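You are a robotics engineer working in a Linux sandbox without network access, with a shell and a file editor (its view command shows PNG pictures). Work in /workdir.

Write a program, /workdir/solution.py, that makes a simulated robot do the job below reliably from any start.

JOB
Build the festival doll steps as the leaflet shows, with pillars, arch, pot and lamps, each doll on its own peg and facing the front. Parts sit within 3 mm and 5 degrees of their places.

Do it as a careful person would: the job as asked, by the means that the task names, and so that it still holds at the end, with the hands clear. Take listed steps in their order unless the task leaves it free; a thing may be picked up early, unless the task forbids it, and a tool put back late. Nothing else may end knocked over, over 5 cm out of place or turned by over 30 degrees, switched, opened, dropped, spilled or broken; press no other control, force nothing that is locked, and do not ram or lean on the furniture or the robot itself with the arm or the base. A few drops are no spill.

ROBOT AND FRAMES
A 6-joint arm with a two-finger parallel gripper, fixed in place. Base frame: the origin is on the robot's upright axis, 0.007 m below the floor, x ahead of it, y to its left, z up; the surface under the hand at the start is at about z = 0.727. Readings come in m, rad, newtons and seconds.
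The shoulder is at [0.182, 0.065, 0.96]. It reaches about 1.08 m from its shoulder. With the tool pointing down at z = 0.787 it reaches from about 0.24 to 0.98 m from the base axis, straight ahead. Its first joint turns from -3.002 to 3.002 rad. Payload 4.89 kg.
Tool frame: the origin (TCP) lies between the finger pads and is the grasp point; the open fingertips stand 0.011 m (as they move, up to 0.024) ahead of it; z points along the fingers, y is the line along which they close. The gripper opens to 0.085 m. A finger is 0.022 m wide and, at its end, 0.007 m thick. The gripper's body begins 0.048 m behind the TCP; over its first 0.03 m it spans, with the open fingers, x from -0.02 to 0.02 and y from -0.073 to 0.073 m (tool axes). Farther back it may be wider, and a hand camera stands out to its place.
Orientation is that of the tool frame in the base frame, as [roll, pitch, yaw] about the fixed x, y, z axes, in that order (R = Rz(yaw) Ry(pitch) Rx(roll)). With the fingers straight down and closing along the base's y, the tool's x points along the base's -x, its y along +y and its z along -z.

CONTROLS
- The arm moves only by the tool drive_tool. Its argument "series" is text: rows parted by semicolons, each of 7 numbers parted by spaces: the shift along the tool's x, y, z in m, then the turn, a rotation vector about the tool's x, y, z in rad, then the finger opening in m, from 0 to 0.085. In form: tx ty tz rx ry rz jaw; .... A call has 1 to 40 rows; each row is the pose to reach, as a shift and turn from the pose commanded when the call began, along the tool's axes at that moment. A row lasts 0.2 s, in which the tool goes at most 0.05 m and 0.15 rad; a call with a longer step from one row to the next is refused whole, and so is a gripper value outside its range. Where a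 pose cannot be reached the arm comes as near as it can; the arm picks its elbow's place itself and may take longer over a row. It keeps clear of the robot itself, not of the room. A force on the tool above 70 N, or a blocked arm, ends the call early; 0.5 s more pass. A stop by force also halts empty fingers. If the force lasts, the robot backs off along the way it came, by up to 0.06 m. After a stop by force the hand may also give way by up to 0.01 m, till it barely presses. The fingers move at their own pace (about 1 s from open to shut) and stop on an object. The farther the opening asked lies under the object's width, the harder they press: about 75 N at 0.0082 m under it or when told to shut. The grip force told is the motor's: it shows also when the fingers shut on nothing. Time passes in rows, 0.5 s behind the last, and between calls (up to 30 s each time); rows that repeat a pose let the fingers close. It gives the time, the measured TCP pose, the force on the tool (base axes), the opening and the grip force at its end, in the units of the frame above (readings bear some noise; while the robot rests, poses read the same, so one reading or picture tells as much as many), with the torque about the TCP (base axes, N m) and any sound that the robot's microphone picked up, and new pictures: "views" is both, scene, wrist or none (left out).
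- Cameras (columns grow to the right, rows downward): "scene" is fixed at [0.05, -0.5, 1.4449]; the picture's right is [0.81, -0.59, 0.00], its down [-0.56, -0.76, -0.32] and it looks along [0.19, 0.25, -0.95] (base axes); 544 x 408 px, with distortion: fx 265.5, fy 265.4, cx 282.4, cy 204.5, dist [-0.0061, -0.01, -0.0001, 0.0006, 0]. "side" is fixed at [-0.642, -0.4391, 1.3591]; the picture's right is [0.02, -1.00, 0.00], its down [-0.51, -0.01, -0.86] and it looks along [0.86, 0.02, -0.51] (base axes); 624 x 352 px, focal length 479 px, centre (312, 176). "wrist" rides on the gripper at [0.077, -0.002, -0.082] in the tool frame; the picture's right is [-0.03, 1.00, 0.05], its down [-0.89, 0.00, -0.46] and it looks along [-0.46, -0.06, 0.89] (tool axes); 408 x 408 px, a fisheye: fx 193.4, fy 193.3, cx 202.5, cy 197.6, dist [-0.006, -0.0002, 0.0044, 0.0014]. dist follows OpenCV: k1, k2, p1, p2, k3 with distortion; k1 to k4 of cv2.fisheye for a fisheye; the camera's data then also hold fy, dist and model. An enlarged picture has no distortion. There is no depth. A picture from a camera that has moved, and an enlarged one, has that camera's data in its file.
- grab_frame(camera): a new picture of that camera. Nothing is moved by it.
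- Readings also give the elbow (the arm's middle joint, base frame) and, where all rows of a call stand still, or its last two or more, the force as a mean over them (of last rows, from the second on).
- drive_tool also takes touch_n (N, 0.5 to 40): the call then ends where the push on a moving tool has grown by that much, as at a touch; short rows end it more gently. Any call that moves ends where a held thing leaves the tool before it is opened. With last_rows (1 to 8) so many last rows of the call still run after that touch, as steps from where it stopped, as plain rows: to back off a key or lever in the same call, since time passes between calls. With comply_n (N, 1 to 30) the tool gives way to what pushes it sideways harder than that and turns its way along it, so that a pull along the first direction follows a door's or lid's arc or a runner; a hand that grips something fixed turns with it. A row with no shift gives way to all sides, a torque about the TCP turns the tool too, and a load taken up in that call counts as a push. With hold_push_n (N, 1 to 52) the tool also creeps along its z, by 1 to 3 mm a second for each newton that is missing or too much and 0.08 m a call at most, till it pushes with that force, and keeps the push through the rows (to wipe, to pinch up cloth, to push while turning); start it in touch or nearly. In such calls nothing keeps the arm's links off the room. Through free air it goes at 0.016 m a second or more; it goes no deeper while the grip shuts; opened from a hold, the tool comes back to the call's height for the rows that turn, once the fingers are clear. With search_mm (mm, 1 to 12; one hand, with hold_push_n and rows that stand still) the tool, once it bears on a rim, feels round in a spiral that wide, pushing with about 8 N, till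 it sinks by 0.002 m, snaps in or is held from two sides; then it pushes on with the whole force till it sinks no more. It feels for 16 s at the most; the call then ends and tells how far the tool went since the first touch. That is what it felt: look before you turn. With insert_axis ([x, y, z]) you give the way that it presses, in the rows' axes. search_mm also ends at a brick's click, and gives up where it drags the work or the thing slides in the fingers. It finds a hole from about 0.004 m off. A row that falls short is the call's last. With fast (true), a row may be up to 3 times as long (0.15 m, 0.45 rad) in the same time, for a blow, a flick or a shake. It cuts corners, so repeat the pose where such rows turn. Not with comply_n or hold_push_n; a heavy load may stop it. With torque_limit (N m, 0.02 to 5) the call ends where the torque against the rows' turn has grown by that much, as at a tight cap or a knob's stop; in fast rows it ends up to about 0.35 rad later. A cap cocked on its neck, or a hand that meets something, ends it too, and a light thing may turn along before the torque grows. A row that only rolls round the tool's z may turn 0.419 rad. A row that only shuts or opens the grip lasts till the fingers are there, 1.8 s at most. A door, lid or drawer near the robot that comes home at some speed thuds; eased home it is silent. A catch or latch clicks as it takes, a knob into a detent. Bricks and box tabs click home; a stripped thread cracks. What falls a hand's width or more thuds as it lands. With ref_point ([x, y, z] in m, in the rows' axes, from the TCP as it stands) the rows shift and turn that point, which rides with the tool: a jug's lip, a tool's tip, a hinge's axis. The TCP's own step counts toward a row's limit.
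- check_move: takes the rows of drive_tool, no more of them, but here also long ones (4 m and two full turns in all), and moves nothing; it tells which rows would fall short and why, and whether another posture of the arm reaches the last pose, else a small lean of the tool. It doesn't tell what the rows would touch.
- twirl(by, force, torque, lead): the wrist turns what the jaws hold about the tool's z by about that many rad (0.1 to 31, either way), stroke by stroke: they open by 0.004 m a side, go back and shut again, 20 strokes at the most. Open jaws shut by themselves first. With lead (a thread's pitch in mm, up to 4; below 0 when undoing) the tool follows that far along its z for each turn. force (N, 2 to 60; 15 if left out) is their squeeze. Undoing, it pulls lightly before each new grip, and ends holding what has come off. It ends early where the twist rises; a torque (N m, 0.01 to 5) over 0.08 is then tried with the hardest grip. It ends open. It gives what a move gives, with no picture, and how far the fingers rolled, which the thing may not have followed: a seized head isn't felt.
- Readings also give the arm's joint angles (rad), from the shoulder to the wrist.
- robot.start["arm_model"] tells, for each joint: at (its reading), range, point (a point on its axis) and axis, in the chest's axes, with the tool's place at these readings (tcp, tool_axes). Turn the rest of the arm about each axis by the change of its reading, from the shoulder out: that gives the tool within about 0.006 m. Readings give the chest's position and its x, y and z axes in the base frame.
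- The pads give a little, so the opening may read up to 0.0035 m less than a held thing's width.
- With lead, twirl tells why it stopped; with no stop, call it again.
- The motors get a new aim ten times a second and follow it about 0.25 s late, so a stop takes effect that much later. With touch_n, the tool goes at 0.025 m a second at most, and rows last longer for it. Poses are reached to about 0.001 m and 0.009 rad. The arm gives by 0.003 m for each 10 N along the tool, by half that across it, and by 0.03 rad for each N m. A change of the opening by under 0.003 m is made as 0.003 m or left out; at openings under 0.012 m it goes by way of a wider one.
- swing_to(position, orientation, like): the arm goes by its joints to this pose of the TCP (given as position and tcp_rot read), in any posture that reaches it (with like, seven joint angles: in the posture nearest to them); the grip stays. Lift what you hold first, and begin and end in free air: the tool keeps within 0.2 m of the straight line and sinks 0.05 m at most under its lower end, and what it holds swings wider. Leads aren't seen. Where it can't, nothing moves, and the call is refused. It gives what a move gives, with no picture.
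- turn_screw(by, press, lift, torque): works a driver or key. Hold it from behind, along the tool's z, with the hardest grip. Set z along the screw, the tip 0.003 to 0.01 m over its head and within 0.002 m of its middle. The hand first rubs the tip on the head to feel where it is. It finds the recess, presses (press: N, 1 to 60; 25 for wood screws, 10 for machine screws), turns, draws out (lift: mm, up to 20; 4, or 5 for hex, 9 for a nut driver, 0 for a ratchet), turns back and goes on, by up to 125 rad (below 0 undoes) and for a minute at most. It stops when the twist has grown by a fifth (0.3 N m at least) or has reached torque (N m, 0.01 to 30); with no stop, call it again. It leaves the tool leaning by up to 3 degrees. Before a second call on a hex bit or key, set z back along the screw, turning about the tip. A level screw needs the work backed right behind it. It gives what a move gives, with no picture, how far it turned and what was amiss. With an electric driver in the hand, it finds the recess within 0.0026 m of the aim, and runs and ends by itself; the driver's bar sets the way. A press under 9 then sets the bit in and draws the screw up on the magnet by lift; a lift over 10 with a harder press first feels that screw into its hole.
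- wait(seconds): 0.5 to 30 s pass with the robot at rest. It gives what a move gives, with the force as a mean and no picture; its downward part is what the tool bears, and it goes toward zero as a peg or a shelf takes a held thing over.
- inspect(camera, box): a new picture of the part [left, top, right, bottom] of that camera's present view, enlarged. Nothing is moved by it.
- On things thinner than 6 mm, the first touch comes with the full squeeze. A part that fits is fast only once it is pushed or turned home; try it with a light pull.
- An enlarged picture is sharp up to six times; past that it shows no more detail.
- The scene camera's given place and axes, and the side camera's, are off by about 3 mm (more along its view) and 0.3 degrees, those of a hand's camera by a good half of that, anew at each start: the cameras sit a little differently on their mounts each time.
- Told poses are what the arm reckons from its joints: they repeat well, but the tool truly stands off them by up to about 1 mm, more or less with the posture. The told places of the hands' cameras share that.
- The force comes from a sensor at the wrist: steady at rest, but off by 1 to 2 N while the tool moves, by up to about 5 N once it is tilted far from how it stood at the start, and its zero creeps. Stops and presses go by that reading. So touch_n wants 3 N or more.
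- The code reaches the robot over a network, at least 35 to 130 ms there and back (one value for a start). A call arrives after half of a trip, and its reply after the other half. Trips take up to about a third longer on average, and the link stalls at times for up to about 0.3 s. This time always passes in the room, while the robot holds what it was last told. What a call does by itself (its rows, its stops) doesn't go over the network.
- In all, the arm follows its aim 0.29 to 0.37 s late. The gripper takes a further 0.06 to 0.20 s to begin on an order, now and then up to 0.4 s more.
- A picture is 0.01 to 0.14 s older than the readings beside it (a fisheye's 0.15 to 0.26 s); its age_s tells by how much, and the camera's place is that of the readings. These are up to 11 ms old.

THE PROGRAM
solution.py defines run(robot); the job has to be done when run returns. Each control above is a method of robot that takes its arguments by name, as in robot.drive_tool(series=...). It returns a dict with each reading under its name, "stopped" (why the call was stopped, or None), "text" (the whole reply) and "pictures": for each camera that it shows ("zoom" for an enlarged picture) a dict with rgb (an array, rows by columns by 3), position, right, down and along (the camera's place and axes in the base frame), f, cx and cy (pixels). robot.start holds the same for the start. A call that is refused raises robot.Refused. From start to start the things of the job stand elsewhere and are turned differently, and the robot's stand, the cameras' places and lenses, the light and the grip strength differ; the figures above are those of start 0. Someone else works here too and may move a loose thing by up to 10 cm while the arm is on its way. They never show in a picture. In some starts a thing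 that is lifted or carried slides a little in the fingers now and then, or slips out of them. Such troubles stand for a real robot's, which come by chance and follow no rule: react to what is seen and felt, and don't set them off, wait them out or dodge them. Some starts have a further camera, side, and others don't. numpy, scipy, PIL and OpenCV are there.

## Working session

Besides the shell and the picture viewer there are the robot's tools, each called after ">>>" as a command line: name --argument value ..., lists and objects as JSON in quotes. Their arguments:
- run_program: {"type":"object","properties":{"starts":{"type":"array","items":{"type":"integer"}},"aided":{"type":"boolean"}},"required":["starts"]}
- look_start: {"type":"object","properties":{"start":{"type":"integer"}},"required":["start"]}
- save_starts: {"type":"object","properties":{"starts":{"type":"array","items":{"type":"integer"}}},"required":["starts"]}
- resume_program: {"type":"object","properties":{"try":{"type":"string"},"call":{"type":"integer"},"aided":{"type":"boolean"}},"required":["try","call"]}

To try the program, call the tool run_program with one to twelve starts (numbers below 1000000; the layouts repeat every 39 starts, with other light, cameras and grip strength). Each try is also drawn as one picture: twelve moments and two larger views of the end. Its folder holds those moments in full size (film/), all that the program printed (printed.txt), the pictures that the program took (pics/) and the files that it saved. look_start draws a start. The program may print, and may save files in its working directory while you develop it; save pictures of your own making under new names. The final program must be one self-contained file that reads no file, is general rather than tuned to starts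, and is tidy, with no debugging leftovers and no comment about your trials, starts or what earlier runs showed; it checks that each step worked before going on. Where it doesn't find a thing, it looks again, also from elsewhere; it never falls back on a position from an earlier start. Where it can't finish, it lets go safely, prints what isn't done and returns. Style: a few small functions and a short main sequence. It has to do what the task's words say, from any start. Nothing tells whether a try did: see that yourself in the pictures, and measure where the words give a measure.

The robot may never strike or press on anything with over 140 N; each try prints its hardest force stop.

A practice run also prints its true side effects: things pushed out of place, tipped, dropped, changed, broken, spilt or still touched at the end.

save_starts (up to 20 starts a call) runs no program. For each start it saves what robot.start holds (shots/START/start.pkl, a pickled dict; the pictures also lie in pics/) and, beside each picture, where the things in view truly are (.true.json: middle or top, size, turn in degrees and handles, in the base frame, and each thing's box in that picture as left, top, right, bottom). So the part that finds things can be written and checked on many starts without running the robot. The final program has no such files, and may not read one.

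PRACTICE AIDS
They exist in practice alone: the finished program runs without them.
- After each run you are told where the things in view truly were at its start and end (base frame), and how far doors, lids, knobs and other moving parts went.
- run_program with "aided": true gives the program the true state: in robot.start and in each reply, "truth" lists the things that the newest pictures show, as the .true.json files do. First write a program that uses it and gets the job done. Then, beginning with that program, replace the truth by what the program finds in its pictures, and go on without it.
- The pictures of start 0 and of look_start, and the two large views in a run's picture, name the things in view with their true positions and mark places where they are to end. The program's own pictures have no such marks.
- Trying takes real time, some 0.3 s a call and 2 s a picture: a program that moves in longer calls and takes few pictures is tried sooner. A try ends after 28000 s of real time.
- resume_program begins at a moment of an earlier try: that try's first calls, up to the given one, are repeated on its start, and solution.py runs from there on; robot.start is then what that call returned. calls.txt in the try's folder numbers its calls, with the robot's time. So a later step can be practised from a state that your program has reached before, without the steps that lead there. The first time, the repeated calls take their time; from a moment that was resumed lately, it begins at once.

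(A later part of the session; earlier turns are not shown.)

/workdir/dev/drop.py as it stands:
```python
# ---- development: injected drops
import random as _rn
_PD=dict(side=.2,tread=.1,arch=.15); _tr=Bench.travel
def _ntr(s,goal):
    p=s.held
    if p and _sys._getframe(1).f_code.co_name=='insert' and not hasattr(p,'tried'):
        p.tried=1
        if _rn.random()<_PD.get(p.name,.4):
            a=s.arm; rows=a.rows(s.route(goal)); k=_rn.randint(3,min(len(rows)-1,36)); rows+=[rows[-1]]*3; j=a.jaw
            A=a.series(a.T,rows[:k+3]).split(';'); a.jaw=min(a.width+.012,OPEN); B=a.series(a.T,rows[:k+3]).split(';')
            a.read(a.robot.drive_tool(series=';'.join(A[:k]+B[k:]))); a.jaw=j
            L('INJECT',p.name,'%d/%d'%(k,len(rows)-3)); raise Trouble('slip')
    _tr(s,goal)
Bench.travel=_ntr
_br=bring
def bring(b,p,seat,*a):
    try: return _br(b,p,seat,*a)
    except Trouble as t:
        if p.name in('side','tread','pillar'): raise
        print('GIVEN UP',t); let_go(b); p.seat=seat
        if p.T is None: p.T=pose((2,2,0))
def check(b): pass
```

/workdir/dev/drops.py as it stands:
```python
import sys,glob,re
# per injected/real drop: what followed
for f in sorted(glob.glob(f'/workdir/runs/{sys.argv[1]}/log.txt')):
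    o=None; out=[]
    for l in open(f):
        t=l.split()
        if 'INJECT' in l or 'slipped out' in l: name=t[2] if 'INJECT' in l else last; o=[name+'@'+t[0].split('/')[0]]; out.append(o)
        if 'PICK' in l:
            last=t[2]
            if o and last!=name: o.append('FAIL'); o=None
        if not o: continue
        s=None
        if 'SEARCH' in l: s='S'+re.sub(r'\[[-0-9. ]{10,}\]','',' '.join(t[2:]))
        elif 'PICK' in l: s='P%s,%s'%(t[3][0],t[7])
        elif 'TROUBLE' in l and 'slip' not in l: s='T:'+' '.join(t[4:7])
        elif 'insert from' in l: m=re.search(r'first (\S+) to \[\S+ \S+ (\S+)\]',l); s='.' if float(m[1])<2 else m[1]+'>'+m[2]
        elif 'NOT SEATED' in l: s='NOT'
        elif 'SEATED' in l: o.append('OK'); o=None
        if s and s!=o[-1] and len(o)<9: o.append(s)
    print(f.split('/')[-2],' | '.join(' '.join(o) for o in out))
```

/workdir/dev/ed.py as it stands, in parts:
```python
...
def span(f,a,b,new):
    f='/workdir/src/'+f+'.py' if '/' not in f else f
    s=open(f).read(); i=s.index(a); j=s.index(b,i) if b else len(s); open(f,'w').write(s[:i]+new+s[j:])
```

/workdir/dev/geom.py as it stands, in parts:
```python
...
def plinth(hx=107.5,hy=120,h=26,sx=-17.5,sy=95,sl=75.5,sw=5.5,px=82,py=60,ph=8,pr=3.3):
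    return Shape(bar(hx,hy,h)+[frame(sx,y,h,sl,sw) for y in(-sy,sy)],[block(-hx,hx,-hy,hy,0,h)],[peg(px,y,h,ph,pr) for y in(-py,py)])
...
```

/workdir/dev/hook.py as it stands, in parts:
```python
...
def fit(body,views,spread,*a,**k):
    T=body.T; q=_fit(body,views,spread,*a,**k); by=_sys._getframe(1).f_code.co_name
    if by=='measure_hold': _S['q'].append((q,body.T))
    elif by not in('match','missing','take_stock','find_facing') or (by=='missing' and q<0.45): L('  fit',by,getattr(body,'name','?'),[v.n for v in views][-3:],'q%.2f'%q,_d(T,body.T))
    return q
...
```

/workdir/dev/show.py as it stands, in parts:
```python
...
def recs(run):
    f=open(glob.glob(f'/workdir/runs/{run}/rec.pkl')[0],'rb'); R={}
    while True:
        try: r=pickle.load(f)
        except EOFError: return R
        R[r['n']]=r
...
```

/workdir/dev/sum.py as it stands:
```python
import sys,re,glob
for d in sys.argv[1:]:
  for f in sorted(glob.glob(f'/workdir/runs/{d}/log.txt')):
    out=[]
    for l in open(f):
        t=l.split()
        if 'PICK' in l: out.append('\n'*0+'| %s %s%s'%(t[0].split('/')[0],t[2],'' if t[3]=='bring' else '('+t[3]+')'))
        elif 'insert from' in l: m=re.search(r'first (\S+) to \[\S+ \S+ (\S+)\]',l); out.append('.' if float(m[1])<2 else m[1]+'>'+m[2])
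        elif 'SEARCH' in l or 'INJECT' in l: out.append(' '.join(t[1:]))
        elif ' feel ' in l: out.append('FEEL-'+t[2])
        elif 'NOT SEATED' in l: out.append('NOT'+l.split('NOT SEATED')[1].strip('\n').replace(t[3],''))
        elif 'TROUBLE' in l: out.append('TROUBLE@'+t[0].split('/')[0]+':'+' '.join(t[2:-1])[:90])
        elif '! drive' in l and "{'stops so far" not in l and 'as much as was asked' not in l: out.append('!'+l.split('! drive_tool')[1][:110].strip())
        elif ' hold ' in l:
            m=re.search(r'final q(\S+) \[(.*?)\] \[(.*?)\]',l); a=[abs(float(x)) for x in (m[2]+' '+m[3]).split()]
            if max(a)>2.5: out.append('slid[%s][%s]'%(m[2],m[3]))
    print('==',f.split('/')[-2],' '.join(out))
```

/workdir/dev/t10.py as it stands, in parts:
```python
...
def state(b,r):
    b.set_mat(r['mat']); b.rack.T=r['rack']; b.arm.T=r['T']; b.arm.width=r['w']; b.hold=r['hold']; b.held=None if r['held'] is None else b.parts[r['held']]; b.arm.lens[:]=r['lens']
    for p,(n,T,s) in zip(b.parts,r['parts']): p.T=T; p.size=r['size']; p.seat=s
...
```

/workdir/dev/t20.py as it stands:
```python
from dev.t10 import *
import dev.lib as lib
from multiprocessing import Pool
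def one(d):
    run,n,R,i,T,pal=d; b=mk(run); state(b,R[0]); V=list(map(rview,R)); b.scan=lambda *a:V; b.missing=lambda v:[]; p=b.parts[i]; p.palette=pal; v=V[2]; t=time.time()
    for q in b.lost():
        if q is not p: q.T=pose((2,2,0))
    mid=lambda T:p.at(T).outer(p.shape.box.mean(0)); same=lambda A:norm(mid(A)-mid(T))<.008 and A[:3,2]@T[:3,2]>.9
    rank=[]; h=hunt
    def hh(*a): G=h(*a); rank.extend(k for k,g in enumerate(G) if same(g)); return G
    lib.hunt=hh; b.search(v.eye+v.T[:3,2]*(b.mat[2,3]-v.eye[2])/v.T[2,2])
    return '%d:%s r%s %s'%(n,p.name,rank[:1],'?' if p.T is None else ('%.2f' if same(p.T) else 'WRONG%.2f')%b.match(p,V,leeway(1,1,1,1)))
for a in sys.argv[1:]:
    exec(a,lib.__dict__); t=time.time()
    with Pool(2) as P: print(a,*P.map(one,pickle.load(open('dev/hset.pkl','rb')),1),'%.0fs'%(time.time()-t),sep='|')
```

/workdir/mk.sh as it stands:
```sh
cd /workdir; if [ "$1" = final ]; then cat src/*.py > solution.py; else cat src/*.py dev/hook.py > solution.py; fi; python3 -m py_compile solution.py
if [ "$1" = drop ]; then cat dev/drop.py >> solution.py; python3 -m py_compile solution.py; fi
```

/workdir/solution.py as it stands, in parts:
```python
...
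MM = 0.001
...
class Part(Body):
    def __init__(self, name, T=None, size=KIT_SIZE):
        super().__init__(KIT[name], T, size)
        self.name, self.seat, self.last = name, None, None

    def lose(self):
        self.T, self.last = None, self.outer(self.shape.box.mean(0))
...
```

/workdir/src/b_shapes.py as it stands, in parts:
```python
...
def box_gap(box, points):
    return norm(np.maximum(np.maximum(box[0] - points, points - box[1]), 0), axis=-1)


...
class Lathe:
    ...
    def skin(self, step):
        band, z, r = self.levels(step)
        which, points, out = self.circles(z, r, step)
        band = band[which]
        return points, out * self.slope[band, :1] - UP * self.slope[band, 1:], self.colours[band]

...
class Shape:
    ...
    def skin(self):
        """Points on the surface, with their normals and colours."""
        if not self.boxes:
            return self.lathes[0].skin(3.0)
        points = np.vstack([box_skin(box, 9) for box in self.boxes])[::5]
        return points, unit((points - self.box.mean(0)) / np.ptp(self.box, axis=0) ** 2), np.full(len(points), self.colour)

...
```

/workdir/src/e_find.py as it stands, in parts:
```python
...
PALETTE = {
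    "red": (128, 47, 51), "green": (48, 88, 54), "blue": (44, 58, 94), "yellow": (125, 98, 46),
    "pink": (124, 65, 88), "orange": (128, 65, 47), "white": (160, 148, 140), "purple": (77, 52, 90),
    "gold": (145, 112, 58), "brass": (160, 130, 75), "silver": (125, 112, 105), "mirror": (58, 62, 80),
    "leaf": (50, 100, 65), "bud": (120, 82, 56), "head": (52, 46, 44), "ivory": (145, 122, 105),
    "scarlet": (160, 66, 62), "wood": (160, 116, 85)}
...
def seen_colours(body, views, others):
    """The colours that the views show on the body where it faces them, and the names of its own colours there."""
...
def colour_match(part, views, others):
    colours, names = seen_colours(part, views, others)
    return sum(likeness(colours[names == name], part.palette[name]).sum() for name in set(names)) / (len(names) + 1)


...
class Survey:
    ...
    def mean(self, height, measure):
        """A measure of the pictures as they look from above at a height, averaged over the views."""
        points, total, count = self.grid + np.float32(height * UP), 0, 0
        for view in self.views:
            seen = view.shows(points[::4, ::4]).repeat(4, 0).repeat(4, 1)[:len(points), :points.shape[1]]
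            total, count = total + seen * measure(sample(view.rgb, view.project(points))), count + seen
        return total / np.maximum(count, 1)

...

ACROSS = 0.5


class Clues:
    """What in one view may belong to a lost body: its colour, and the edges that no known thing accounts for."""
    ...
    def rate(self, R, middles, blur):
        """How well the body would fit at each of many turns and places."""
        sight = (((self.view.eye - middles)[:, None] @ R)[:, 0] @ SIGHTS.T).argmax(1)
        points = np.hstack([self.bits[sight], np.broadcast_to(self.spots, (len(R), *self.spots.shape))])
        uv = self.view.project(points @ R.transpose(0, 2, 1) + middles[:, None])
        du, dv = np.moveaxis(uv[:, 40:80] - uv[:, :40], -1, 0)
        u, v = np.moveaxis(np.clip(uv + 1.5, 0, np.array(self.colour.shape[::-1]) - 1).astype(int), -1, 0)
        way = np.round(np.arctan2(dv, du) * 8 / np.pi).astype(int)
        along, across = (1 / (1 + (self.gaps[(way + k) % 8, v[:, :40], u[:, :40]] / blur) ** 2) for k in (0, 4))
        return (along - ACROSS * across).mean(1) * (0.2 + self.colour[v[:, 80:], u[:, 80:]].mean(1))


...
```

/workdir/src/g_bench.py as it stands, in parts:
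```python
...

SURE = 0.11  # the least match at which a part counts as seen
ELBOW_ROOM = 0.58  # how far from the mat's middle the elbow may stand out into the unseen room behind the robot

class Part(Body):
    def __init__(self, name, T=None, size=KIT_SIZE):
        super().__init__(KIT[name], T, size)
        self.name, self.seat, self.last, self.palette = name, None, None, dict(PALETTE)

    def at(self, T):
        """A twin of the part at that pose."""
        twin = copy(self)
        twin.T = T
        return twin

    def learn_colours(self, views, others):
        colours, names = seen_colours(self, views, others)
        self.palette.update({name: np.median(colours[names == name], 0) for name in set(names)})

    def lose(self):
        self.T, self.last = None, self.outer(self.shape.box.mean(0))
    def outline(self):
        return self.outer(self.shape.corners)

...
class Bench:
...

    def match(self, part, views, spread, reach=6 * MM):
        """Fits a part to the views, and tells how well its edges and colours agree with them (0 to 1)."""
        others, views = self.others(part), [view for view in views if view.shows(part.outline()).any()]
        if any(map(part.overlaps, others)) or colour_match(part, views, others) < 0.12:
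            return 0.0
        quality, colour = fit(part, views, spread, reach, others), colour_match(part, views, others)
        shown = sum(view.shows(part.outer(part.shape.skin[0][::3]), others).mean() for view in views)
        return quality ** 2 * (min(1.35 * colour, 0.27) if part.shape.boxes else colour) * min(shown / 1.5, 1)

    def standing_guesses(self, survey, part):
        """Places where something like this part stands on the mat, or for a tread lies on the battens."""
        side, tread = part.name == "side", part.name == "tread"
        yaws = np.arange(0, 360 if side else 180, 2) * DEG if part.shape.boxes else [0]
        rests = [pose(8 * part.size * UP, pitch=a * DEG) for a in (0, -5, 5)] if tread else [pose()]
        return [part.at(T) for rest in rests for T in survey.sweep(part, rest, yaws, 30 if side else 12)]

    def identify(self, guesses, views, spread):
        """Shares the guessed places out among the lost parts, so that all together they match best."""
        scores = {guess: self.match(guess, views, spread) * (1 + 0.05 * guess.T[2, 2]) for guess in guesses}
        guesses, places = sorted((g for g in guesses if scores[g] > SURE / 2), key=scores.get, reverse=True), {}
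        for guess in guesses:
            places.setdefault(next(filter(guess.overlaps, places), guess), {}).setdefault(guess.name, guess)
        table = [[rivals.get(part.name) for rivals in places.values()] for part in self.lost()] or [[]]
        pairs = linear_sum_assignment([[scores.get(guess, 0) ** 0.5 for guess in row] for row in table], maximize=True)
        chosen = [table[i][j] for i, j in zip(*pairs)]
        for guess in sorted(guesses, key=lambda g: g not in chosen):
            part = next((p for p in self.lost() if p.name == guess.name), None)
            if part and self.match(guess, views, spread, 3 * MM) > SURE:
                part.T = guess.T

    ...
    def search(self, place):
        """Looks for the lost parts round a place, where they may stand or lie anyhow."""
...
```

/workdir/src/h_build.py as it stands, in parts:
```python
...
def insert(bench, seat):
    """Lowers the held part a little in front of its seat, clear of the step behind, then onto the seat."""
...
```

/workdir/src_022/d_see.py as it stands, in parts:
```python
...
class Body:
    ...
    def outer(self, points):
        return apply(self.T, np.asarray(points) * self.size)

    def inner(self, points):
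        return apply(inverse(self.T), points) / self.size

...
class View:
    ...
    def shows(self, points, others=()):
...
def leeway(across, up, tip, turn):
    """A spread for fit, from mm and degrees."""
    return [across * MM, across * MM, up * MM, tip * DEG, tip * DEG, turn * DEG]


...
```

View /workdir/v/a.png

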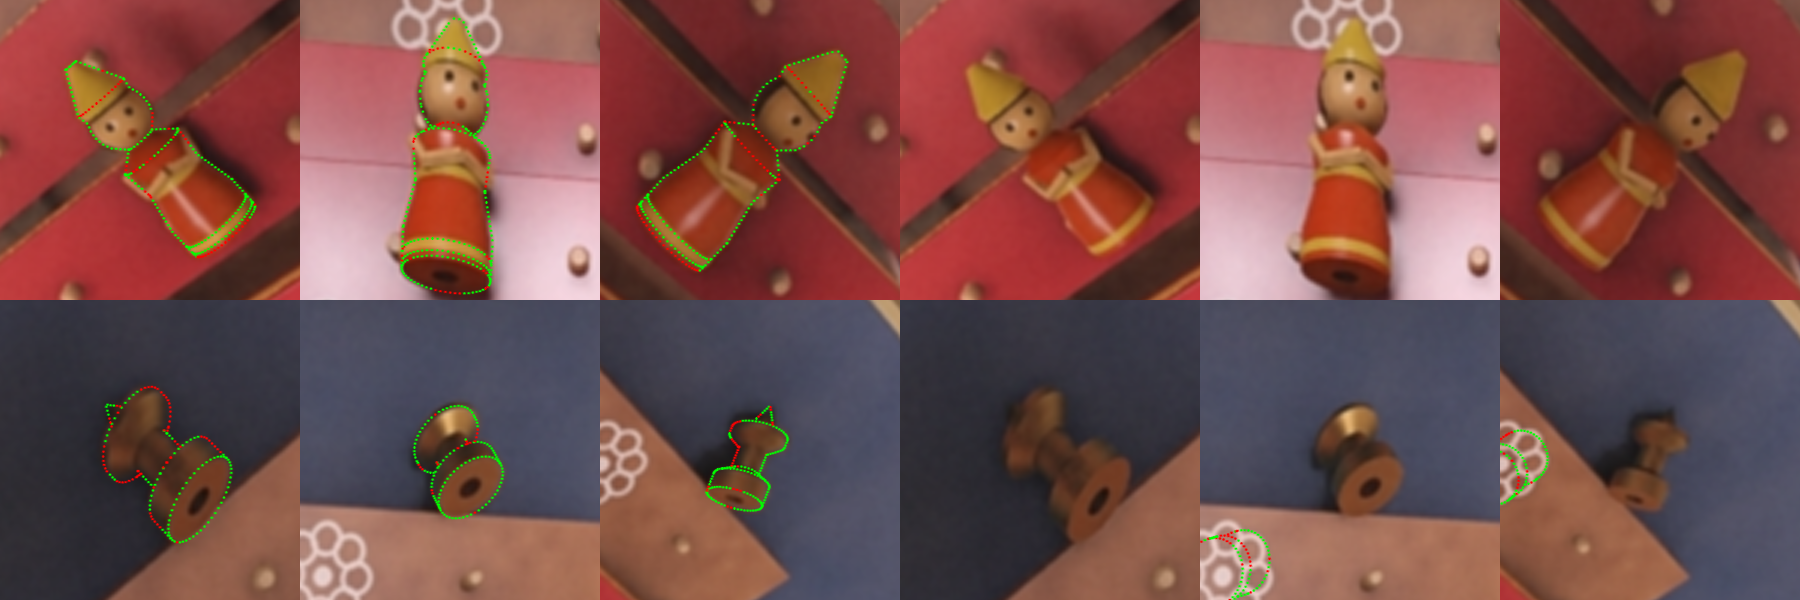

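```bash
cd /workdir && cat > /tmp/e9.py <<'E'
from dev.ed import *
G,H,F='g_bench','h_build','e_find'
sub(F,"ACROSS = 0.5\n\n\n",""); sub(F,"ACROSS * across","across / 2")
sub(G,"SURE = 0.11  # the least match at which a part counts as seen\n","")
sub(G,"        self.name, self.seat, self.last, self.palette = name, None, None, dict(PALETTE)\n","        self.name, self.seat, self.last = name, None, None\n        self.palette, self.least_match = dict(PALETTE), 0.11\n")
sub(G,"for name in set(names)})\n","for name in set(names)})\n        self.least_match = 0.155\n")
span(G,'    def match(','    def standing_guesses(','''    def sunk(self, part):
        """Whether the part would reach into the mat or the plinth."""
        points, core = part.outer(part.shape.cloud), self.plinth.shape.boxes[0] + [[3], [-3]]
        return points[:, 2].min() < self.mat[2, 3] - 6 * MM or box_gap(core, self.plinth.inner(points)).min() == 0

    def match(self, part, views, spread, reach=6 * MM):
        """Fits a part to the views, and tells how well its edges and colours agree with them; over 1 counts as seen."""
        others, views = self.others(part), [view for view in views if view.shows(part.outline()).any()]
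        if any(map(part.overlaps, others)) or colour_match(part, views, others) < 0.12:
            return 0.0
        quality, colour = fit(part, views, spread, reach, others), colour_match(part, views, others)
        colour = min(12 * colour, 2.45) if part.shape.boxes else colour / part.least_match
        shown = sum(view.shows(part.outer(part.shape.skin[0][::3]), others).mean() for view in views)
        return quality ** 2 * colour * min(shown / 1.5, 1) * (not self.sunk(part))

''')
sub(G,"> SURE / 2","> 0.5"); sub(G,"> SURE:","> 1:")
E
./py /tmp/e9.py; sed -i 's/p.palette=pal;/p.palette=pal; p.least_match=.155;/; s/b.search(v.eye+v.T\[:3,2\]\*(b.mat\[2,3\]-v.eye\[2\])\/v.T\[2,2\])/b.search(T[:3,3]+.07*toward(n))/' dev/t20.py; OMP_NUM_THREADS=1 ./py dev/t20.py 1; sed -i 's/_PD=dict(side=.2,tread=.1,arch=.15)/_PD=dict(side=.2,tread=.15,arch=.1,pillar=.25)/; s/print(.GIVEN UP.,t)/print("GIVEN UP (test hook skips it)",t)/' dev/drop.py; echo "print=(lambda p:lambda *a,**k:None if a[0]=='Trying again:' else p(*a,**k))(print)" >> dev/drop.py; sh mk.sh drop
```

```text
1|46:side r[0] 2.05|134:red r[1] 1.24|222:arch r[0] ?|505:lamp r[0] 1.53|80:pillar r[0] 3.22|141:blue r[0] 1.76|183:yellow r[0] 1.58|272:orange r[1] 2.06|107:pink r[0] 2.15|196:blue r[0] 1.75|319:white r[0] 3.39|353:lamp r[0] 1.61|363:lamp r[0] 2.04|39:side r[0] ?|85:pillar r[0] 2.96|213:purple r[0] 1.60|328:lamp r[0] 2.11|67s
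```

```bash
cd /workdir && cat > dev/t21.py <<'E'
from dev.t10 import *
for run,n,R,i,T,pal in pickle.load(open('dev/hset.pkl','rb')):
  if n in(222,39,46):
    b=mk(run); state(b,R[0]); V=list(map(rview,R)); p=b.parts[i]; g=p.at(T); c0=colour_match(g,V,b.others()); g.palette=pal
    print(n,b.match(g,V,leeway(1,1,1,1),3*MM),fit(g,V,leeway(1,1,1,1),3*MM,b.others()),c0,colour_match(g,V,b.others()),b.sunk(g),pal[p.shape.colour],np.median(seen_colours(g,V,b.others())[0],0))
E
./py dev/t21.py
```

```text
46 2.049884266929804 0.9147128608021294 0.6870019659036103 0.6973178843660823 False [159.504  126.4664 112.1161] [225.7674 196.5548 182.3354]
222 0.0 0.8109490083657668 0.6790036904026076 0.7312444397833523 True [49.165  78.2249 58.2333] [ 62.0762 102.9324  70.6946]
39 0.0 0.8547360892939155 0.6286958905202988 0.6117040894949103 True [137.9005 115.5067 101.2746] [226.7824 207.7481 201.5688]
```

```bash
cd /workdir && sed -i 's/self.mat\[2, 3\] - 6 \* MM or/self.mat[2, 3] - 0.012 or/; s/would reach into the mat or the plinth/would reach into the table or the plinth/' src/g_bench.py && ./py dev/t21.py | cut -c1-24; sh mk.sh drop
```

```text
46 2.049884266929804 0.9
222 1.6111977230751569 0
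39 1.7898031339977936 0.
```

>>> run_program --starts '[154,155,129,140,141,138]' --aided true

```text
start 154: the program ran to its end; ended at 1779 s after 1171 calls; force stops 0; side effects: none; picture: runs/030_start154/film.png
truly, at the start (base frame, m): doll steps plinth middle [0.427, -0.023, 0.744], turned -86.0 degrees; white stepped side middle [0.493, 0.147, 0.803], turned 86.0 degrees; white stepped side middle [0.497, 0.194, 0.803], turned 86.0 degrees; red tread middle [0.268, -0.257, 0.748], turned 86.0 degrees; red tread middle [0.329, -0.269, 0.748], turned 87.0 degrees; red tread middle [0.408, -0.275, 0.748], turned -97.0 degrees; gold pillar middle [0.348, 0.142, 0.778], turned 138.0 degrees; gold pillar middle [0.331, 0.193, 0.778], turned -166.0 degrees; green arch middle [0.505, -0.296, 0.754], turned 101.0 degrees; white doll middle [0.392, 0.352, 0.755], turned -97.0 degrees; orange doll middle [0.486, 0.352, 0.758], turned 12.0 degrees; purple doll middle [0.449, 0.232, 0.755], turned 104.0 degrees; blue doll middle [0.305, 0.273, 0.76], turned 48.0 degrees; pink doll middle [0.295, 0.369, 0.759], turned 62.0 degrees; yellow doll middle [0.369, 0.32, 0.76], turned 126.0 degrees; red doll middle [0.453, 0.304, 0.764], turned -167.0 degrees
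truly, at the end (base frame, m): doll steps plinth middle [0.427, -0.023, 0.744], turned -86.0 degrees; white stepped side middle [0.438, 0.068, 0.809], turned -86.0 degrees; white stepped side middle [0.45, -0.113, 0.809], turned -86.0 degrees; red tread middle [0.444, -0.023, 0.824], turned 94.0 degrees; red tread middle [0.492, -0.02, 0.863], turned 94.0 degrees; red tread middle [0.396, -0.025, 0.786], turned -86.0 degrees; gold pillar middle [0.497, -0.109, 0.91], turned 106.0 degrees; gold pillar middle [0.486, 0.071, 0.91], turned 179.0 degrees; green arch middle [0.491, -0.019, 0.969], turned 93.0 degrees; white doll middle [0.392, 0.027, 0.811], turned -86.0 degrees; orange doll middle [0.396, -0.025, 0.813], turned -86.0 degrees; purple doll middle [0.4, -0.077, 0.811], turned -86.0 degrees; blue doll middle [0.441, 0.029, 0.854], turned -86.0 degrees; pink doll middle [0.444, -0.023, 0.853], turned -87.0 degrees; yellow doll middle [0.447, -0.075, 0.854], turned -86.0 degrees; red doll middle [0.488, 0.032, 0.896], turned -86.0 degrees
The doll steps are built.
real 2048 s, cpu 225 s, 242 views

start 155: the program ran to its end; ended at 1181 s after 765 calls; force stops 0; side effects: none; picture: runs/030_start155/film.png
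truly, at the start (base frame, m): doll steps plinth middle [0.468, -0.296, 0.742], turned -139.0 degrees; white stepped side middle [0.588, -0.206, 0.8], turned 53.0 degrees; white stepped side middle [0.616, -0.169, 0.8], turned 53.0 degrees; red tread middle [0.164, -0.424, 0.746], turned 47.0 degrees; red tread middle [0.23, -0.47, 0.746], turned 45.0 degrees; red tread middle [0.285, -0.52, 0.746], turned 38.0 degrees; gold pillar middle [0.459, -0.105, 0.775], turned 92.0 degrees; gold pillar middle [0.465, -0.069, 0.775], turned -166.0 degrees; green arch middle [0.378, -0.539, 0.751], turned -142.0 degrees; white doll middle [0.487, 0.011, 0.753], turned -32.0 degrees; orange doll middle [0.612, 0.024, 0.756], turned -82.0 degrees; purple doll middle [0.699, -0.041, 0.753], turned -66.0 degrees; blue doll middle [0.522, 0.061, 0.758], turned 125.0 degrees; pink doll middle [0.606, -0.031, 0.757], turned -31.0 degrees; yellow doll middle [0.669, -0.143, 0.758], turned 0.0 degrees; red doll middle [0.56, 0.08, 0.761], turned 62.0 degrees
truly, at the end (base frame, m): doll steps plinth middle [0.468, -0.296, 0.742], turned -139.0 degrees; white stepped side middle [0.412, -0.366, 0.806], turned -139.0 degrees; white stepped side middle [0.546, -0.25, 0.806], turned -139.0 degrees; red tread middle [0.448, -0.273, 0.783], turned 41.0 degrees; red tread middle [0.509, -0.343, 0.858], turned 41.0 degrees; red tread middle [0.479, -0.308, 0.821], turned 41.0 degrees; gold pillar middle [0.443, -0.401, 0.904], turned 61.0 degrees; gold pillar middle [0.577, -0.285, 0.904], turned -157.0 degrees; green arch middle [0.51, -0.343, 0.963], turned -139.0 degrees; white doll middle [0.486, -0.239, 0.807], turned -139.0 degrees; orange doll middle [0.447, -0.273, 0.81],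 turned -138.0 degrees; purple doll middle [0.408, -0.307, 0.807], turned -140.0 degrees; blue doll middle [0.518, -0.274, 0.849], turned -139.0 degrees; pink doll middle [0.48, -0.308, 0.848], turned -138.0 degrees; yellow doll middle [0.44, -0.342, 0.849], turned -139.0 degrees; red doll middle [0.548, -0.309, 0.891], turned -139.0 degrees
The doll steps are built.
real 1413 s, cpu 113 s, 172 views

start 129: the program ran to its end; ended at 1638 s after 961 calls; force stops 0; side effects: golu blue was dropped, not set down; picture: runs/030_start129/film.png
truly, at the start (base frame, m): doll steps plinth middle [0.392, -0.326, 0.749], turned -126.0 degrees; white stepped side middle [0.555, -0.237, 0.811], turned 48.0 degrees; white stepped side middle [0.588, -0.2, 0.811], turned 48.0 degrees; red tread middle [0.106, -0.433, 0.753], turned 57.0 degrees; red tread middle [0.169, -0.47, 0.753], turned 51.0 degrees; red tread middle [0.243, -0.524, 0.753], turned 59.0 degrees; gold pillar middle [0.431, -0.116, 0.784], turned -82.0 degrees; gold pillar middle [0.421, -0.069, 0.784], turned 112.0 degrees; green arch middle [0.297, -0.591, 0.759], turned 48.0 degrees; white doll middle [0.553, 0.067, 0.761], turned -92.0 degrees; orange doll middle [0.517, 0.015, 0.764], turned -10.0 degrees; purple doll middle [0.583, -0.151, 0.761], turned 119.0 degrees; blue doll middle [0.672, -0.216, 0.766], turned -154.0 degrees; pink doll middle [0.585, -0.059, 0.765], turned 29.0 degrees; yellow doll middle [0.622, -0.092, 0.766], turned -158.0 degrees; red doll middle [0.69, -0.179, 0.77], turned -32.0 degrees
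truly, at the end (base frame, m): doll steps plinth middle [0.392, -0.326, 0.749], turned -126.0 degrees; white stepped side middle [0.35, -0.412, 0.816], turned -126.0 degrees; white stepped side middle [0.461, -0.261, 0.816], turned -126.0 degrees; red tread middle [0.365, -0.307, 0.793], turned 54.0 degrees; red tread middle [0.446, -0.365, 0.872], turned -127.0 degrees; red tread middle [0.405, -0.336, 0.832], turned 54.0 degrees; gold pillar middle [0.502, -0.29, 0.921], turned -96.0 degrees; gold pillar middle [0.39, -0.442, 0.921], turned 86.0 degrees; green arch middle [0.446, -0.366, 0.983], turned 54.0 degrees; white doll middle [0.397, -0.263, 0.818], turned -126.0 degrees; orange doll middle [0.365, -0.308, 0.821], turned -127.0 degrees; purple doll middle [0.333, -0.351, 0.818], turned -126.0 degrees; blue doll middle [0.438, -0.292, 0.863], turned -123.0 degrees; pink doll middle [0.406, -0.336, 0.862], turned -126.0 degrees; yellow doll middle [0.47, -0.264, 0.863], turned -139.0 degrees; red doll middle [0.478, -0.322, 0.906], turned -125.0 degrees
GIVEN UP (test hook skips it) there is no room to take the yellow
The doll steps are built.
real 1856 s, cpu 175 s, 225 views

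start 140: the program ran to its end; ended at 347 s after 239 calls; force stops 0; side effects: golu side0 was dropped, not set down; picture: runs/030_start140/film.png
truly, at the start (base frame, m): doll steps plinth middle [0.446, -0.344, 0.749], turned -134.0 degrees; white stepped side middle [0.587, -0.269, 0.809], turned 45.0 degrees; white stepped side middle [0.621, -0.235, 0.809], turned 45.0 degrees; red tread middle [0.097, -0.461, 0.753], turned 29.0 degrees; red tread middle [0.193, -0.484, 0.753], turned 38.0 degrees; red tread middle [0.258, -0.516, 0.753], turned 42.0 degrees; gold pillar middle [0.459, -0.15, 0.783], turned 79.0 degrees; gold pillar middle [0.475, -0.121, 0.783], turned -178.0 degrees; green arch middle [0.277, -0.662, 0.759], turned -106.0 degrees; white doll middle [0.71, -0.113, 0.76], turned 89.0 degrees; orange doll middle [0.596, 0.026, 0.763], turned -8.0 degrees; purple doll middle [0.736, -0.187, 0.76], turned 177.0 degrees; blue doll middle [0.527, -0.024, 0.765], turned -79.0 degrees; yellow doll middle [0.616, -0.064, 0.765], turned -152.0 degrees; red doll middle [0.703, -0.256, 0.769], turned -75.0 degrees; silver toy pot middle [0.638, -0.03, 0.766], turned -20.0 degrees
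truly, at the end (base frame, m): doll steps plinth middle [0.446, -0.344, 0.749], turned -134.0 degrees; white stepped side middle [0.417, -0.397, 0.826], turned 126.0 degrees; white stepped side middle [0.522, -0.291, 0.815], turned -134.0 degrees; red tread middle [0.097, -0.461, 0.753], turned 29.0 degrees; red tread middle [0.193, -0.484, 0.753], turned 38.0 degrees; red tread middle [0.258, -0.516, 0.753], turned 42.0 degrees; gold pillar middle [0.459, -0.15, 0.783], turned 79.0 degrees; gold pillar middle [0.475, -0.121, 0.783], turned -178.0 degrees; green arch middle [0.277, -0.662, 0.759], turned -106.0 degrees; white doll middle [0.71, -0.113, 0.76], turned 89.0 degrees; orange doll middle [0.596, 0.026, 0.763], turned -8.0 degrees; purple doll middle [0.736, -0.187, 0.76], turned 177.0 degrees; blue doll middle [0.527, -0.024, 0.765], turned -79.0 degrees; pink doll middle [0.627, -0.172, 0.764], turned 23.0 degrees; yellow doll middle [0.616, -0.064, 0.765], turned -152.0 degrees; red doll middle [0.703, -0.256, 0.769], turned -75.0 degrees
Not finished: there is no room to take the side. Not in place: side, tread, tread, tread, arch, pillar, pillar, lamp, lamp, pot, red, green, blue, yellow, pink, orange, white, purple
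real 426 s, cpu 63 s, 62 views

start 141: the program ran to its end; ended at 3315 s after 1888 calls; force stops 0; side effects: none; picture: runs/030_start141/film.png
truly, at the start (base frame, m): doll steps plinth middle [0.326, -0.295, 0.733], turned -141.0 degrees; white stepped side middle [0.472, -0.211, 0.794], turned 52.0 degrees; white stepped side middle [0.502, -0.172, 0.794], turned 52.0 degrees; red tread middle [0.038, -0.439, 0.737], turned 54.0 degrees; red tread middle [0.097, -0.464, 0.737], turned 53.0 degrees; red tread middle [0.162, -0.511, 0.737], turned 52.0 degrees; gold pillar middle [0.356, -0.114, 0.768], turned 164.0 degrees; gold pillar middle [0.361, -0.051, 0.768], turned 163.0 degrees; green arch middle [0.237, -0.576, 0.743], turned 52.0 degrees; white doll middle [0.493, -0.115, 0.744], turned 116.0 degrees; orange doll middle [0.408, 0.021, 0.747], turned 46.0 degrees; purple doll middle [0.534, -0.004, 0.744], turned -141.0 degrees; blue doll middle [0.588, -0.189, 0.75], turned 16.0 degrees; pink doll middle [0.432, 0.091, 0.748], turned -140.0 degrees; yellow doll middle [0.536, -0.046, 0.75], turned 32.0 degrees; red doll middle [0.445, -0.093, 0.754], turned 59.0 degrees
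truly, at the end (base frame, m): doll steps plinth middle [0.325, -0.295, 0.733], turned -141.0 degrees; white stepped side middle [0.264, -0.368, 0.8], turned -141.0 degrees; white stepped side middle [0.409, -0.25, 0.8], turned -141.0 degrees; red tread middle [0.336, -0.309, 0.816], turned 39.0 degrees; red tread middle [0.367, -0.348, 0.855], turned 39.0 degrees; red tread middle [0.306, -0.271, 0.776], turned 39.0 degrees; gold pillar middle [0.295, -0.406, 0.903], turned 130.0 degrees; gold pillar middle [0.439, -0.289, 0.903], turned 151.0 degrees; green arch middle [0.367, -0.347, 0.965], turned 39.0 degrees; white doll middle [0.347, -0.237, 0.801], turned -138.0 degrees; orange doll middle [0.306, -0.271, 0.804], turned -141.0 degrees; purple doll middle [0.418, 0.055, 0.732], turned 104.0 degrees; blue doll middle [0.646, -0.082, 0.731], turned 104.0 degrees; pink doll middle [0.335, -0.309, 0.845], turned -141.0 degrees; yellow doll middle [0.293, -0.343, 0.846], turned -141.0 degrees; red doll middle [0.409, -0.313, 0.889], turned -141.0 degrees
GIVEN UP (test hook skips it) the pot is not where it was
GIVEN UP (test hook skips it) the blue could not be set in its place
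GIVEN UP (test hook skips it) the purple is not in the fingers
The doll steps are built.
real 4340 s, cpu 1114 s, 413 views

start 138: the program ran to its end; ended at 1937 s after 1186 calls; force stops 0; side effects: none; picture: runs/030_start138/film.png
truly, at the start (base frame, m): doll steps plinth middle [0.432, -0.376, 0.741], turned -139.0 degrees; white stepped side middle [0.553, -0.298, 0.799], turned 47.0 degrees; white stepped side middle [0.586, -0.264, 0.799], turned 47.0 degrees; red tread middle [0.096, -0.48, 0.745], turned -115.0 degrees; red tread middle [0.199, -0.511, 0.745], turned 39.0 degrees; red tread middle [0.225, -0.588, 0.745], turned 34.0 degrees; gold pillar middle [0.45, -0.187, 0.774], turned -42.0 degrees; gold pillar middle [0.438, -0.123, 0.774], turned 47.0 degrees; green arch middle [0.271, -0.663, 0.751], turned -123.0 degrees; white doll middle [0.587, -0.212, 0.752], turned 20.0 degrees; orange doll middle [0.557, -0.033, 0.755], turned 18.0 degrees; purple doll middle [0.51, -0.047, 0.752], turned 19.0 degrees; blue doll middle [0.522, -0.166, 0.757], turned -26.0 degrees; pink doll middle [0.486, -0.079, 0.756], turned -96.0 degrees; yellow doll middle [0.578, -0.101, 0.757], turned -54.0 degrees; red doll middle [0.638, -0.186, 0.761], turned -65.0 degrees
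truly, at the end (base frame, m): doll steps plinth middle [0.432, -0.376, 0.741], turned -139.0 degrees; white stepped side middle [0.376, -0.447, 0.805], turned -139.0 degrees; white stepped side middle [0.511, -0.331, 0.805], turned -139.0 degrees; red tread middle [0.414, -0.354, 0.782], turned -139.0 degrees; red tread middle [0.474, -0.425, 0.857], turned 41.0 degrees; red tread middle [0.443, -0.39, 0.82], turned 41.0 degrees; gold pillar middle [0.406, -0.482, 0.904], turned -70.0 degrees; gold pillar middle [0.541, -0.367, 0.904], turned 39.0 degrees; green arch middle [0.473, -0.426, 0.962], turned -139.0 degrees; white doll middle [0.453, -0.32, 0.806], turned -139.0 degrees; orange doll middle [0.413, -0.354, 0.809], turned -139.0 degrees; purple doll middle [0.375, -0.388, 0.806], turned -140.0 degrees; blue doll middle [0.482, -0.356, 0.849], turned -139.0 degrees; pink doll middle [0.444, -0.39, 0.848], turned -139.0 degrees; yellow doll middle [0.404, -0.423, 0.849], turned -140.0 degrees; red doll middle [0.513, -0.392, 0.89], turned -139.0 degrees
The doll steps are built.
real 2239 s, cpu 314 s, 273 views
```

```bash
cd /workdir; python3 dev/drops.py '030*' | sed 's/ m[0-9.]* / /g'; python3 dev/sum.py 030_start141 | sed 's/SEARCH //g; s/TROUBLE//g; s/\[[-0-9.]* [-0-9.]* 0\.[0-9][0-9][0-9]\]//g' | cut -c1-2600
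```

```text
030_start129 tread@137 S[38] tread tilt 2 Pb,-0 . OK | tread@250 S[63] tread tilt 37 Pb,10 . OK | pink@515 S[123] pink tilt 98 Pt,-55 Pb,15 . OK | blue@671 S[157] blue tilt 0 OK | yellow@723 S[170] yellow tilt 0 T:no room to FAIL
030_start138 tread@135 S[38] tread tilt 0 Pb,-0 . OK | yellow@524 S[126] yellow tilt 0 NOT Pb,15 . OK | orange@601 S[144] orange tilt 1 NOT Pb,15 . OK | white@680 S[162] white tilt 103 Pt,85 Pt,-55 Pb,15 . OK | purple@846 S[196] purple tilt 126 Pt,-85 Pt,-55 | purple@956 S[219] purple tilt 1 Pb,15 T:is not in T:is not where S[234] purple tilt 0 Pb,15 . OK | lamp@1125 S[259] lamp tilt 1 Pb,-0 . OK
030_start140 side@109 S[31] side tilt 90 T:no room to
030_start141 tread@202 S[52] tread tilt 29 Pb,-0 . OK | pot@279 S[70] pot tilt 92 T:is not where S[79] pot tilt 92 T:is not where S[88] pot tilt 92 T:is not where FAIL | red@394 S[100] red tilt 96 Pt,85 Pt,-55 | red@495 S[123] red tilt 96 Pt,-55 Pb,15 . OK | pink@745 S[177] pink tilt 0 NOT Pb,15 . OK | blue@868 S[204] blue tilt 95 Pt,-0 Pt,-85 Pt,0 Pt,-60 Pt,-85 T:could not be FAIL | purple@1482 S[331] purple tilt 102 Pt,85 Pt,-55 T:is not in Pt,-55 T:is not in Pt,-55 T:is not in FAIL
030_start154 tread@209 S[52] tread tilt 21 Pb,-0 . OK | pot@285 S[70] pot tilt 0 NOT Pb,-0 . OK | blue@556 S[130] blue tilt 0 Pb,15 . OK | yellow@635 S[148] yellow tilt 96 Pt,40 Pb,15 . OK | white@820 S[181] white tilt 103 Pt,-55 T:is not in Pt,-55 Pb,15 . OK
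030_start155 lamp@663 S[151] lamp tilt 89 NOT Pb,-55 . OK
== 030_start141 | 64 side . | 95 side . | 126 tread . | 159 tread . | 191 tread INJECT tread 5/14 @202:slip [52] tread tilt 29 m1.72 | 238 tread . | 270 pot !{'heard': 'thud'} INJECT pot 7/15 @279:slip [70] pot tilt 92 m1.62 @310:the pot is not where it was [79] pot tilt 92 m1.65 @341:the pot is not where it was [88] pot tilt 92 m1.65 @372:the pot is not where it was | 384 red INJECT red 3/24 @394:slip [100] red tilt 96 m1.89 | 451 red(turn_aside) FEEL-set_down | 488 red(turn_aside) !{'stopped': 'stopped in row 5: the held thing left the tool; the commanded pose is now the measured one', 'st @495:the part slipped out of the fingers [123] red tilt 96 m1.72 | 547 red(turn_aside) FEEL-set_down | 571 red . | 601 green . | 635 pillar . | 670 pillar . | 703 arch . | 735 pink INJECT pink 13/16 @745:slip [177] pink tilt 0 m2.19 NOT  [17.0 -12.8 0.4] tilt 0.4 turn -0.9 | 781 pink . | 835 blue(turn_aside) FEEL-set_down | 857 blue !{'heard': 'thud'} INJECT blue 10/15 @868:slip [204] blue tilt 95 m1.69 | 921 blue(turn_aside) FEEL-set_down | 962 blue(turn_aside) FEEL-set_down | 1001 blue(turn_aside) FEEL-set_down | 1039 blue(turn_aside) FEEL-set_down | 1078 blue(turn_aside) FEEL-set_down | 1117 blue(turn_aside) FEEL-set_down | 1155 blue(turn_aside) FEEL-set_down | 1193 blue(turn_aside) FEEL-set_down | 1232 blue(turn_aside) FEEL-set_down | 1270 blue(turn_aside) FEEL-set_down @1285:the blue could not be set in its place | 1297 yellow . | 1331 orange . | 1362 white slid[-1.2 -0.7 6.0][1.6 1.4 -0.4] . NOT  [0.7 0.8 -0.1] tilt 0.7 turn 8.6 | 1388 white 2.3>2.4 NOT  [-0.4 0.4 -0.1] tilt 1.0 turn 7.5 | 1415 white 2.8>2.6 NOT  [0.5 -0.4 -0.3] tilt 1.0 turn 9.8 | 1442 white slid[1.4 0.1 10.4][-0.4 3.3 0.1] . | 1472 purple INJECT purple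 8/17 @1482:slip [331] purple tilt 102 m2.59 | 1549 purple(turn_aside) FEEL-set_down | 1600 purple(turn_aside) FEEL-set_down | 1637 purple(turn_aside) @1646:the purple is not in the fingers | 1681 purple(turn_aside) @1687:the purple is not in the fingers | 1722 purple(turn_aside) @1729:the purple is not in the fingers | 1741 lamp . | 1795 lamp(turn_aside) FEEL-set_down | 1840 lamp(turn_aside) FEEL-set_down | 1863 lamp .
```

```bash
cd /workdir && python3 - <<'E'
import glob,numpy as np,re
W={};S={}
for f in glob.glob('runs/0[23]*/log.txt'):
    for l in open(f):
        t=l.split()
        if 'PICK' in l: k=(t[2],abs(int(t[7]))); y=t[5]
        elif ' width ' in l: W.setdefault(k,[]).append(float(t[2]))
        elif ' hold ' in l:
            m=re.search(r'final q(\S+) \[(.*?)\]',l)
            if m and float(m[2].split()[2])>2: S.setdefault(k[0],[]).append(int(f.split('start')[1].split('/')[0])%39)
for k,w in sorted(W.items()):
    if k[0] in('white','purple','blue','red','orange','pot','lamp'): print(k,len(w),np.percentile(w,[0,50,100]).round(1),end=' ')
print(); print({k:sorted(v) for k,v in S.items()})
E
grep -A14 "^1362/" runs/030_start141/log.txt | cut -c1-150; grep "fit examine pot" runs/030_start141/log.txt | head -4; sed -n '1643,1646p;1685,1687p' runs/030_start141/calls.txt | cut -c1-60; python3 - <<'E'
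import sys; sys.path.insert(0,'/workdir')
from dev.show import *
R=recs('030_start141'); print([(n,r['call'],round(r['w']/r['size'],1)) for n,r in R.items() if 1362<r['call']<1470 and 'hold' in r['by']])
E
```

```text
('blue', 0) 2 [59.5 59.5 59.5] ('blue', 15) 33 [23.3 23.8 24.2] ('blue', 25) 4 [23.7 23.9 24.1] ('blue', 55) 1 [22.2 22.2 22.2] ('blue', 60) 1 [25. 25. 25.] ('blue', 85) 7 [25.  25.  25.3] ('lamp', 0) 59 [22.8 23.5 23.9] ('lamp', 15) 4 [23.4 23.5 23.6] ('lamp', 55) 2 [23.5 23.6 23.7] ('orange', 0) 3 [24.6 25.  25.2] ('orange', 15) 27 [24.4 25.  25.4] ('pot', 0) 33 [30.8 31.4 32. ] ('purple', 0) 2 [23.9 24.2 24.5] ('purple', 15) 28 [21.5 25.  25.6] ('purple', 25) 1 [25.9 25.9 25.9] ('purple', 55) 1 [22.2 22.2 22.2] ('purple', 85) 3 [25.  26.5 28.2] ('red', 0) 3 [23.7 23.7 24. ] ('red', 15) 32 [23.3 23.9 24.4] ('red', 55) 1 [22.8 22.8 22.8] ('red', 85) 1 [25.3 25.3 25.3] ('white', 15) 34 [18.7 25.  26. ] ('white', 25) 1 [25.1 25.1 25.1] ('white', 55) 3 [18.9 21.9 22.5] ('white', 85) 1 [27.7 27.7 27.7] 
{'white': [24, 24, 37], 'side': [9, 9, 20, 21, 21, 32, 34], 'tread': [10, 12, 12, 15, 15, 15, 21, 30, 30, 34], 'yellow': [5, 18, 30], 'pink': [8], 'blue': [8, 10], 'purple': [12], 'pillar': [9], 'arch': [9]}
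1362/2496 PICK white bring yaw 0 lean 15 [4 0 43] room 10.6
1365/2500   fit pick white [308] q0.78 [0.2 -0.3 0.0][0.0 -0.0 0.0]
1369/2511   width 21.5
1372/2516   hold white [309] q0 0.69 qz 0.79 qf 0.94 final q0.94 [-1.2 -0.7 6.0] [1.6 1.4 -0.4]
1372/2516   fit insert tread [309] q0.92 [-0.3 0.1 0.0][-0.0 0.0 -0.0]
1377/2525   insert from [-0.0 0.2 11.6][0.0 -0.2 -0.1] first 0.5 to [-0.1 0.6 0.5] F [1.1 0.0 1.1]
1378/2525   hold white [310] q0 0.97 qz 0.94 qf 0.97 final q0.97 [1.0 0.2 -0.3] [-0.0 0.3 0.0]
1383/2533   fit examine white [311] q0.92 [-0.1 0.4 -1.0][0.2 -0.4 -0.0]
1383/2533   facing white q0.77 d10.0 yaw -131.2
1386/2536   fit examine white [311, 312] q0.87 [-0.2 -0.0 0.3][0.1 0.2 -0.0]
1386/2536   facing white q0.76 d-1.2 yaw -132.5
1386/2536 NOT SEATED white [0.7 0.8 -0.1] tilt 0.7 turn 8.6
1388/2536 PICK white bring yaw 0 lean 15 [4 0 43] room 8.1
1391/2541   fit pick white [313] q0.78 [-0.8 -0.4 0.0][0.0 0.0 0.0]
1396/2552   width 21.5
265/433   fit examine pot [67] q0.88 [-0.5 0.2 0.2][0.0 -0.3 0.0]
268/436   fit examine pot [67, 68] q0.90 [0.1 0.2 0.2][0.1 0.0 0.0]
310/505   fit examine pot [78] q0.00 [-0.0 0.0 -0.0][0.0 -0.0 -0.0]
341/556   fit examine pot [87] q0.00 [0.0 0.0 0.0][0.0 0.0 0.0]
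1643 2966.6 s drive_tool
1644 2967.9 s drive_tool
1645 2969.2 s drive_tool
1646 2971.7 s drive_tool
1685 3030.3 s drive_tool
1686 3036.0 s drive_tool
1687 3038.5 s drive_tool
[(309, 1372, np.float64(21.5)), (310, 1378, np.float64(21.5)), (314, 1399, np.float64(21.5)), (315, 1405, np.float64(21.5)), (319, 1425, np.float64(22.1)), (320, 1432, np.float64(21.5)), (324, 1452, np.float64(18.7)), (325, 1456, np.float64(18.7))]
```

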